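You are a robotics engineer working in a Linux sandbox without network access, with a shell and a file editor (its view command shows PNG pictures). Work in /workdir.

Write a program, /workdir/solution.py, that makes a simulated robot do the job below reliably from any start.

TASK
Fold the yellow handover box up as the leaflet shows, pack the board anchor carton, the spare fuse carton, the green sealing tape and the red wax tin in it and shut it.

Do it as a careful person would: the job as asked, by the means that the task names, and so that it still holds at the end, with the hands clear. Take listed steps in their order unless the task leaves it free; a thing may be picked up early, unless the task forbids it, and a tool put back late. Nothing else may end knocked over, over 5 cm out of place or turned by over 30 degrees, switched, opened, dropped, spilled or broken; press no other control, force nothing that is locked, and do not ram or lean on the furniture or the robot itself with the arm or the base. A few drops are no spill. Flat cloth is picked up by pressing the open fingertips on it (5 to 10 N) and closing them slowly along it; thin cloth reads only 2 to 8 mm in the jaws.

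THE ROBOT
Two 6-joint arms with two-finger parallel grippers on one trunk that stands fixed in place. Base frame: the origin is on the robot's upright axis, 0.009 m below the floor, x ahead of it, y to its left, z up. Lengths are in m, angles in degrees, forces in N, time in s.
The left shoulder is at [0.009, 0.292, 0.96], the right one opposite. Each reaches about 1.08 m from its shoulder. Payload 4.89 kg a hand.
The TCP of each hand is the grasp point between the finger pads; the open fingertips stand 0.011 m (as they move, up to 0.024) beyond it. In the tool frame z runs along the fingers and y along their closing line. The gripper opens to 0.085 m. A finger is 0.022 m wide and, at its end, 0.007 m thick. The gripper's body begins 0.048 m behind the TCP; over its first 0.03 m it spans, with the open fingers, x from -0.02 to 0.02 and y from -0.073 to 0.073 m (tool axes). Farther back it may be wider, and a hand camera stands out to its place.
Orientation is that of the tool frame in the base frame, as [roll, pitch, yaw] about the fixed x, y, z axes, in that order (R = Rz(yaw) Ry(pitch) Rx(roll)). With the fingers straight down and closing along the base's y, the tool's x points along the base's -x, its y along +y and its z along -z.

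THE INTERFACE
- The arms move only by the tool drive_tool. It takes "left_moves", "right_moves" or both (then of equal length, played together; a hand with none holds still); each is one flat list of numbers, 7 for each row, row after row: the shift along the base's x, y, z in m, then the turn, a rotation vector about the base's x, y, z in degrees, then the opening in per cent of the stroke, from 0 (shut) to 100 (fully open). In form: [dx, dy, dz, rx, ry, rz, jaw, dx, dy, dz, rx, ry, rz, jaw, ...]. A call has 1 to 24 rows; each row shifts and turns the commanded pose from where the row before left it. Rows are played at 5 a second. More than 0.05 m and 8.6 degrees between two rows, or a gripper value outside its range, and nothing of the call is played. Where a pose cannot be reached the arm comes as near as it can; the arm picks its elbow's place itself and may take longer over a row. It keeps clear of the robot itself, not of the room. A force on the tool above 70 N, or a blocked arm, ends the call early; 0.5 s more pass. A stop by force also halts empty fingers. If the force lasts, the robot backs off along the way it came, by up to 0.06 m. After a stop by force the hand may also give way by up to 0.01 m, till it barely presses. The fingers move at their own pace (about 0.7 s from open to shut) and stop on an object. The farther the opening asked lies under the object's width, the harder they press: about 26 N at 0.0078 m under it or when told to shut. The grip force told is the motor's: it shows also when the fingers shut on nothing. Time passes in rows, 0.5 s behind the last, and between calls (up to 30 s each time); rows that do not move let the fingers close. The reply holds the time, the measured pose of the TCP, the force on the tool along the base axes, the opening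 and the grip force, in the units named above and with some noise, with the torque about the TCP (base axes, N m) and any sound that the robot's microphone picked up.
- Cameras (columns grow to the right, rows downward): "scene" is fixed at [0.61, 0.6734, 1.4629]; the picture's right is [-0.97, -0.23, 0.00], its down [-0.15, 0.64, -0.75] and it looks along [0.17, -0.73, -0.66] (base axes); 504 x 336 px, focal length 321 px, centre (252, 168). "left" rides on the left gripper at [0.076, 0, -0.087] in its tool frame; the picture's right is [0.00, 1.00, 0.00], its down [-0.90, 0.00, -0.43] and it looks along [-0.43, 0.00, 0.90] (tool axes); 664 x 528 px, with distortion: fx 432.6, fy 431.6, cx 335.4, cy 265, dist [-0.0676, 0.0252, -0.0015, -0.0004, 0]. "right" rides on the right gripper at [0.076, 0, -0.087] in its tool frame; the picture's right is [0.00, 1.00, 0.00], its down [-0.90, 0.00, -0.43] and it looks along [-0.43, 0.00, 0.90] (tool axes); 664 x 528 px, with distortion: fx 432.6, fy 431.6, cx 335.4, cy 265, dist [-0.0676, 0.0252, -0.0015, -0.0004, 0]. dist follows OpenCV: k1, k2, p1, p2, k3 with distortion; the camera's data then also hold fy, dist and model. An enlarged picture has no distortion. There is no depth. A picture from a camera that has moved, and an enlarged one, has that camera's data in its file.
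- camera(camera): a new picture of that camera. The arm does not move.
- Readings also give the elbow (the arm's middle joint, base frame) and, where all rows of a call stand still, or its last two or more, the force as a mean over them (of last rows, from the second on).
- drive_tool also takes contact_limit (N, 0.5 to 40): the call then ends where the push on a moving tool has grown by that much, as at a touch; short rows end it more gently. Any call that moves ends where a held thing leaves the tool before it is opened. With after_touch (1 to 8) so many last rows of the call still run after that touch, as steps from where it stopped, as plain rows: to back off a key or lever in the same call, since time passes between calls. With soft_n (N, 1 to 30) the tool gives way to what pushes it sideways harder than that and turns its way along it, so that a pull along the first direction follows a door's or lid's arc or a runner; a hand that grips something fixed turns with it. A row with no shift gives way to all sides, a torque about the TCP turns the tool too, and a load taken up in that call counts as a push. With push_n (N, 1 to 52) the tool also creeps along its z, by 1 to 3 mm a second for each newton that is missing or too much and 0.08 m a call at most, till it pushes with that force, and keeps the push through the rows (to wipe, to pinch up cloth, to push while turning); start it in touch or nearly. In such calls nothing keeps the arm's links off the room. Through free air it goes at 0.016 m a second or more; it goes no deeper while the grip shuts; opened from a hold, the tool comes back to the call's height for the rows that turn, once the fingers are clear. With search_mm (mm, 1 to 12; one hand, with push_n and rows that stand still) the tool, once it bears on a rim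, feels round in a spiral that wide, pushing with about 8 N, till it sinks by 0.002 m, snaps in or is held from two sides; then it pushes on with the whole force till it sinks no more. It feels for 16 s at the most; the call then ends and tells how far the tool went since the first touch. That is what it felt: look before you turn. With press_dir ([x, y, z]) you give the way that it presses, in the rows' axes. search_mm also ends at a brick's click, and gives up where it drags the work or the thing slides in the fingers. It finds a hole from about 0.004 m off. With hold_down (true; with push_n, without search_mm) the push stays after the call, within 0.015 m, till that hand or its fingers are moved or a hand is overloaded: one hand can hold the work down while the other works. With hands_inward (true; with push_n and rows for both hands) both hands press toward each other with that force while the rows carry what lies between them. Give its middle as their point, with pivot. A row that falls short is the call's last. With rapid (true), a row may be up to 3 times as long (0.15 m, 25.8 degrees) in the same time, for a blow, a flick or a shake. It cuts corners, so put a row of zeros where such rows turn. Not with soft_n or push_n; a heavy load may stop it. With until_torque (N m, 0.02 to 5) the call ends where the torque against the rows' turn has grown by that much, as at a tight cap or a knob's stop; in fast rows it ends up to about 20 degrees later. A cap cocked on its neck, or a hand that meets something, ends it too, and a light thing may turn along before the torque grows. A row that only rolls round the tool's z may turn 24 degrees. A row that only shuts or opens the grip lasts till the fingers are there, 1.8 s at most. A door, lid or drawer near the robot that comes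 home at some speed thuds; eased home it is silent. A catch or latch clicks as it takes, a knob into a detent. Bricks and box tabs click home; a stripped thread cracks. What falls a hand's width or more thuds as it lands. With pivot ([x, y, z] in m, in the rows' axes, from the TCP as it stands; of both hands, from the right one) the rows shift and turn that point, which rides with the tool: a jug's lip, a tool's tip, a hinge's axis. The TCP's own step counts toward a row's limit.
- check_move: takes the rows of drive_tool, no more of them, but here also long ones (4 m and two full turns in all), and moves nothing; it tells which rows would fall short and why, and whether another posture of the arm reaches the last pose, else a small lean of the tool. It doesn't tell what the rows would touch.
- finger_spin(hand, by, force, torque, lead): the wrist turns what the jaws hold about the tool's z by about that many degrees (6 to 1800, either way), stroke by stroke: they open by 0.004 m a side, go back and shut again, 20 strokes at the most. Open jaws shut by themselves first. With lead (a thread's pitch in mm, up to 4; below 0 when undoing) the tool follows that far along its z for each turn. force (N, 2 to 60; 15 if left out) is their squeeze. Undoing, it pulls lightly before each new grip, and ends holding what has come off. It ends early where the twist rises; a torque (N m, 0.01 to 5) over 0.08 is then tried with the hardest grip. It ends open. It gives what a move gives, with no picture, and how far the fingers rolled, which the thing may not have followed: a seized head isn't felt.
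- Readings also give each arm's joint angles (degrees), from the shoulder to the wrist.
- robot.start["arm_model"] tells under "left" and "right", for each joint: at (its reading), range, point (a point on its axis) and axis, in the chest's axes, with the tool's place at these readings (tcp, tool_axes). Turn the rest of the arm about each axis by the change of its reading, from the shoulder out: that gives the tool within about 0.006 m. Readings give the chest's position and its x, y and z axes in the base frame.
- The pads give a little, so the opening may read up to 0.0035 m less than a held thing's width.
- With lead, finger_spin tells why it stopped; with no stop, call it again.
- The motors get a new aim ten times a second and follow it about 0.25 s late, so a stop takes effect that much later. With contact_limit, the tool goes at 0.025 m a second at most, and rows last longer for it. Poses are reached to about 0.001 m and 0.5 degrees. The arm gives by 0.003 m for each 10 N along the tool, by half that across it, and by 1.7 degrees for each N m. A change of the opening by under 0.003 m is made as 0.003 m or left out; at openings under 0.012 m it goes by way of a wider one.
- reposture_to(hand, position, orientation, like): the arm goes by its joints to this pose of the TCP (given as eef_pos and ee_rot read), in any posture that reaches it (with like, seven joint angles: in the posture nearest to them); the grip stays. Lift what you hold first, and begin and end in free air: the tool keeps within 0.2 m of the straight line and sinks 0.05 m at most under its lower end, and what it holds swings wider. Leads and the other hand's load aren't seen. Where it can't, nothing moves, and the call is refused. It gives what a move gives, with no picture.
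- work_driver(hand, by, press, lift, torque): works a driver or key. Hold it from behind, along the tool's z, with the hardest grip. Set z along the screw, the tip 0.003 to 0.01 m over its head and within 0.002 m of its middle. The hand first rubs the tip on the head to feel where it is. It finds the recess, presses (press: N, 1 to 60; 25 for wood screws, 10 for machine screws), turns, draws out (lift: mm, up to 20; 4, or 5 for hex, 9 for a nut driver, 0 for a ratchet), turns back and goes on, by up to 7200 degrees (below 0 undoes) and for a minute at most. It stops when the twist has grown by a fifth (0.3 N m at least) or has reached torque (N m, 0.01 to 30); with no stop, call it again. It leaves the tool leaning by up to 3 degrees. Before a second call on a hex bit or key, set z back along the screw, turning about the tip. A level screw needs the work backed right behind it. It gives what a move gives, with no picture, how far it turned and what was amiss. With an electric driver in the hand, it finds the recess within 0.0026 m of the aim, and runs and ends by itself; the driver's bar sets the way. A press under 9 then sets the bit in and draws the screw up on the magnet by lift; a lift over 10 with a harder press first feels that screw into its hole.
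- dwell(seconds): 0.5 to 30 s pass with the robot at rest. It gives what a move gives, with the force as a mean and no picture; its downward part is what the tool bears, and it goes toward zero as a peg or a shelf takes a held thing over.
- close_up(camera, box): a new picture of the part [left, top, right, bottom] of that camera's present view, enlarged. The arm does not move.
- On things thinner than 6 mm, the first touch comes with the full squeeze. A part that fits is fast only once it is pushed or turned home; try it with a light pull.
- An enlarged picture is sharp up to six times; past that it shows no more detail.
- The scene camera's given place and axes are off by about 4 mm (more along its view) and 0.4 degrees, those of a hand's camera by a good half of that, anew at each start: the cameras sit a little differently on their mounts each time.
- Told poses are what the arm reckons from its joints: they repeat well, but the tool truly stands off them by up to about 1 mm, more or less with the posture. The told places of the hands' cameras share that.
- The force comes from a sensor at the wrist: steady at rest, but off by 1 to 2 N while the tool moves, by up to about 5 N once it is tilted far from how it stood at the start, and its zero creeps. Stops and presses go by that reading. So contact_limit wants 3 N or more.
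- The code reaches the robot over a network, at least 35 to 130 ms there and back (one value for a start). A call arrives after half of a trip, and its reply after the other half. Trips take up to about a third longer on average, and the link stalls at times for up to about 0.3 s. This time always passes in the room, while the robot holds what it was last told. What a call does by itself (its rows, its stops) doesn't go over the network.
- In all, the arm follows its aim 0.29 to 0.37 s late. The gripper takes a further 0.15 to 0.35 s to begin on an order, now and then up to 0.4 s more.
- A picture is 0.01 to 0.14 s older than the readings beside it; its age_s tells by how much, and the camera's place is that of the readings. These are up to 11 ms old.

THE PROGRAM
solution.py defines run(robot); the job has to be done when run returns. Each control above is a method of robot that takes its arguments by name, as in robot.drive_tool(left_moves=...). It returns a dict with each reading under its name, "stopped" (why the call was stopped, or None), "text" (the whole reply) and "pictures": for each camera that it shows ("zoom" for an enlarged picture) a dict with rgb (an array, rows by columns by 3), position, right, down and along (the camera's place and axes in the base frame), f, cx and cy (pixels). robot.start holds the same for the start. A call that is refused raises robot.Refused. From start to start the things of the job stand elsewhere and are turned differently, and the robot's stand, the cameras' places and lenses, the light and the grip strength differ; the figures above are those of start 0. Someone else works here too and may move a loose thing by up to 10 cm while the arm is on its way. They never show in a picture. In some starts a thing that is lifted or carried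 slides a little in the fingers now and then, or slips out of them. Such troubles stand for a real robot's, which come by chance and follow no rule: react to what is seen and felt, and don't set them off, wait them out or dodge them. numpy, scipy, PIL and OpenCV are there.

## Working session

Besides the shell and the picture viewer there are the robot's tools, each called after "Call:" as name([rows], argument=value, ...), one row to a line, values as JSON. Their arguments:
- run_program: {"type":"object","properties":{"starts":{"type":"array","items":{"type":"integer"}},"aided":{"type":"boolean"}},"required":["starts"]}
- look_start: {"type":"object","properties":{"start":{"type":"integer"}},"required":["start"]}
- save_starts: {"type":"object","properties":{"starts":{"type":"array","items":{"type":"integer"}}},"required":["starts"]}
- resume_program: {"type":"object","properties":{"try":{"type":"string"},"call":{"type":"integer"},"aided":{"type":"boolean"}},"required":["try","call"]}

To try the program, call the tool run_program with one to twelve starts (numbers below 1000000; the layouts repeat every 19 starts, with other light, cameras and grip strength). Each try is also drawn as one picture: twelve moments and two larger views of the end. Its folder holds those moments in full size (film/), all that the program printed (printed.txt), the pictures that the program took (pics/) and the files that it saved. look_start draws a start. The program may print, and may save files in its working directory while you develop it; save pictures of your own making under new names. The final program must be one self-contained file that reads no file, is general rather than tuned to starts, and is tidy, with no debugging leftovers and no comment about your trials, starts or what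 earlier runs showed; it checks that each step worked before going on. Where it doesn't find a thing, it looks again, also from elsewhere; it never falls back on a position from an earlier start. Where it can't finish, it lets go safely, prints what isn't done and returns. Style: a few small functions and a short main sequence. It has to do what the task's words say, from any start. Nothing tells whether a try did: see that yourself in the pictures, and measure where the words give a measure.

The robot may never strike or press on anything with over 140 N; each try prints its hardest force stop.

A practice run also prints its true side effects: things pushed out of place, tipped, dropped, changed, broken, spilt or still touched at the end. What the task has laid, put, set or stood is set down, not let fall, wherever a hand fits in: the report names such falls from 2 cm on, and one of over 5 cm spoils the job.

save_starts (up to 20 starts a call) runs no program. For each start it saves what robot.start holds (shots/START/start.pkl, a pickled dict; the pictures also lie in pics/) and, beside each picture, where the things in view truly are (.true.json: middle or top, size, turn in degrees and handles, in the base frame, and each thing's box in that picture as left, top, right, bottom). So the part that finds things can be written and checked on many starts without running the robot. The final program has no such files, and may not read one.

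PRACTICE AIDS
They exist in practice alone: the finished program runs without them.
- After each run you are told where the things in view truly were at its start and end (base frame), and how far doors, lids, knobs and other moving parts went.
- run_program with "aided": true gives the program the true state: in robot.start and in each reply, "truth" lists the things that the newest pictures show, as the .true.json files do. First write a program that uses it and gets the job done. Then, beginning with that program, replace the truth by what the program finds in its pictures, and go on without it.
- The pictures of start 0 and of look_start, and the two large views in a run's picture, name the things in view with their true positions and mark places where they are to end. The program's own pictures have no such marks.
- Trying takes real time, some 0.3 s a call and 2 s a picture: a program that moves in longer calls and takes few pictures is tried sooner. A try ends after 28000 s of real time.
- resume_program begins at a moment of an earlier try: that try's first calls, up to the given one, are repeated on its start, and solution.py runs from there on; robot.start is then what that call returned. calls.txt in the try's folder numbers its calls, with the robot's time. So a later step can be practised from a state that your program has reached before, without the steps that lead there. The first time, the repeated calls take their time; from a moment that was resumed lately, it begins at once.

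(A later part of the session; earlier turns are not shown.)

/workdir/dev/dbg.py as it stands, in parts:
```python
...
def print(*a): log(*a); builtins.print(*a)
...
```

View /workdir/tmp/retries.png

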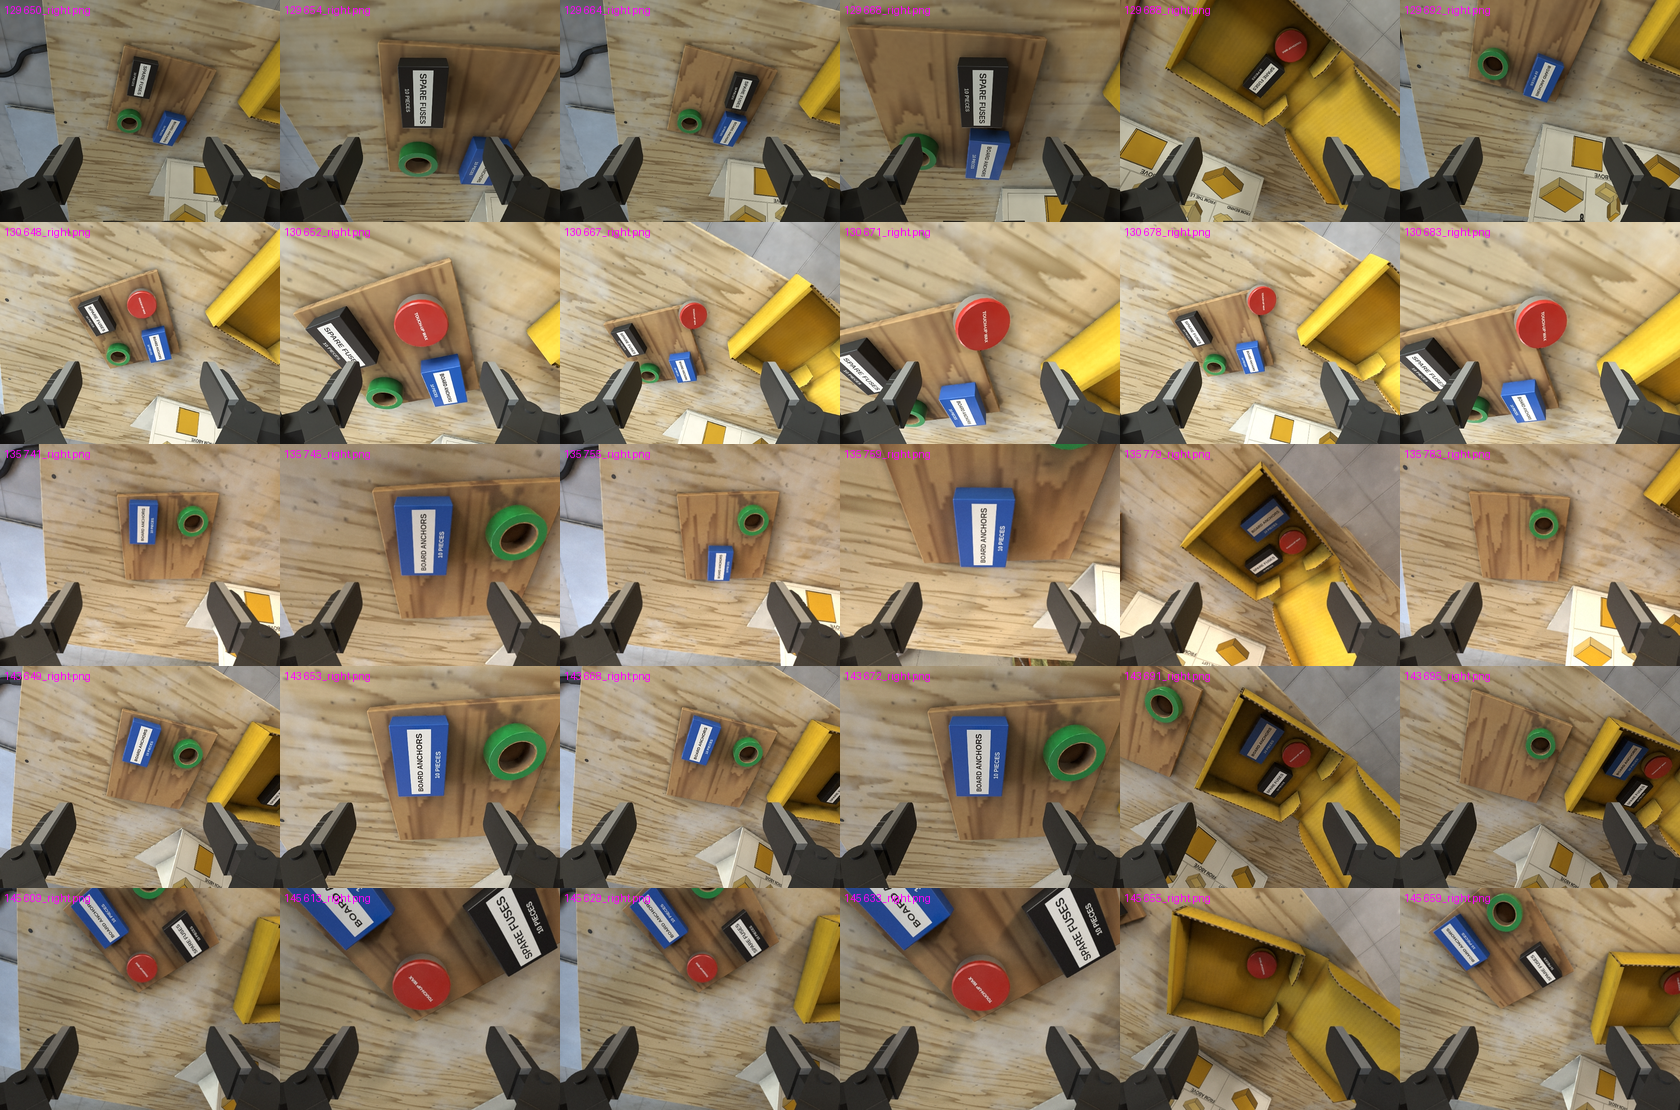

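```bash
cd /workdir && sed -n 1,36p solution.py; echo ...; sed -n 1186,1223p solution.py; python3 -c "import ast;ast.parse(open('solution.py').read());print('ok')"
```

```text
"""Folds the handover box as its leaflet shows, packs the four spares and shuts the lid.

Lengths are in millimetres and angles in degrees. The work frame rides on the box: it starts on the
table under the middle of the box's floor, with x away from the robot, y toward the lid and z up.
"""
import re
from contextlib import suppress
from typing import NamedTuple

import cv2
import numpy as np
from scipy.ndimage import map_coordinates
from scipy.optimize import least_squares
from scipy.spatial.transform import Rotation

X, Y, Z = np.eye(3)
HANDS = ("left", "right")
OTHER = {"left": "right", "right": "left"}
SHOULDER = {"left": np.array([60.0, 420, 960]), "right": np.array([60.0, -420, 960])}
FIRST_GUESS = {"x": 750.0, "y": 0.0, "z": 745.0, "yaw": 0.0}
FINGER_TINT = (1.06, 1.0, 0.92)

CARD = 2.8
HALF_X, HALF_Y, EAR_Y, WING_X = 91.5, 96.5, 93.2, 87.0
WALL, WALL_TOP, LID, FLAP = 53.2, 6.7, 183.0, 43.3
FRONT_X = -18.0
FRONT_HINGE = np.array([FRONT_X, -HALF_Y, CARD / 2])
BACK_HINGE = np.array([0, HALF_Y, CARD / 2])
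SIDES = {1: "far", -1: "near"}
ENDS = {1: "back", -1: "front"}


class Failed(Exception):
    pass


...


# ---------------------------------------------------------------- the job

STEPS = (survey, place_blank, raise_sides, turn_ears_in, raise_front, roll_front, lock_front,
         place_tray, raise_back, pin_lid, fold_wings, crease_lid, pack, shut_lid)


def release(rig, hand):
    """Sets down a spare that is still held, and opens the fingers if anything is between them."""
    rig.wait(0.5)
    if hand == "right" and any(holds_item(rig, item) for item in ITEMS):
        rig.move(hand, rig.shifted(hand, -rig.tip(hand)[2] * Z), step=4, contact_limit=4)
    if rig.gap(hand) > 1:
        rig.set_gap(hand, min(rig.gap(hand) + 15, 85))


def withdraw(rig):
    """Takes both hands clear, last the one that holds the box down."""
    for hand in sorted(HANDS, key=lambda each: rig.force(each)[2]):
        for attempt in range(2):
            with suppress(Failed, rig.robot.Refused):
                release(rig, hand)
                let_go(rig, hand)
                stand_by(rig, hand)
                break


def run(robot):
    rig = Rig(robot)
    for number, step in enumerate(STEPS):
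        try:
            step(rig)
        except (Failed, robot.Refused) as trouble:
            print(f"Stopped, as {trouble}. Not done:", ", ".join(dict.fromkeys(each.__doc__ for each in STEPS[number:])))
            withdraw(rig)
            return
    print("The box is folded, packed and shut.")
ok
```

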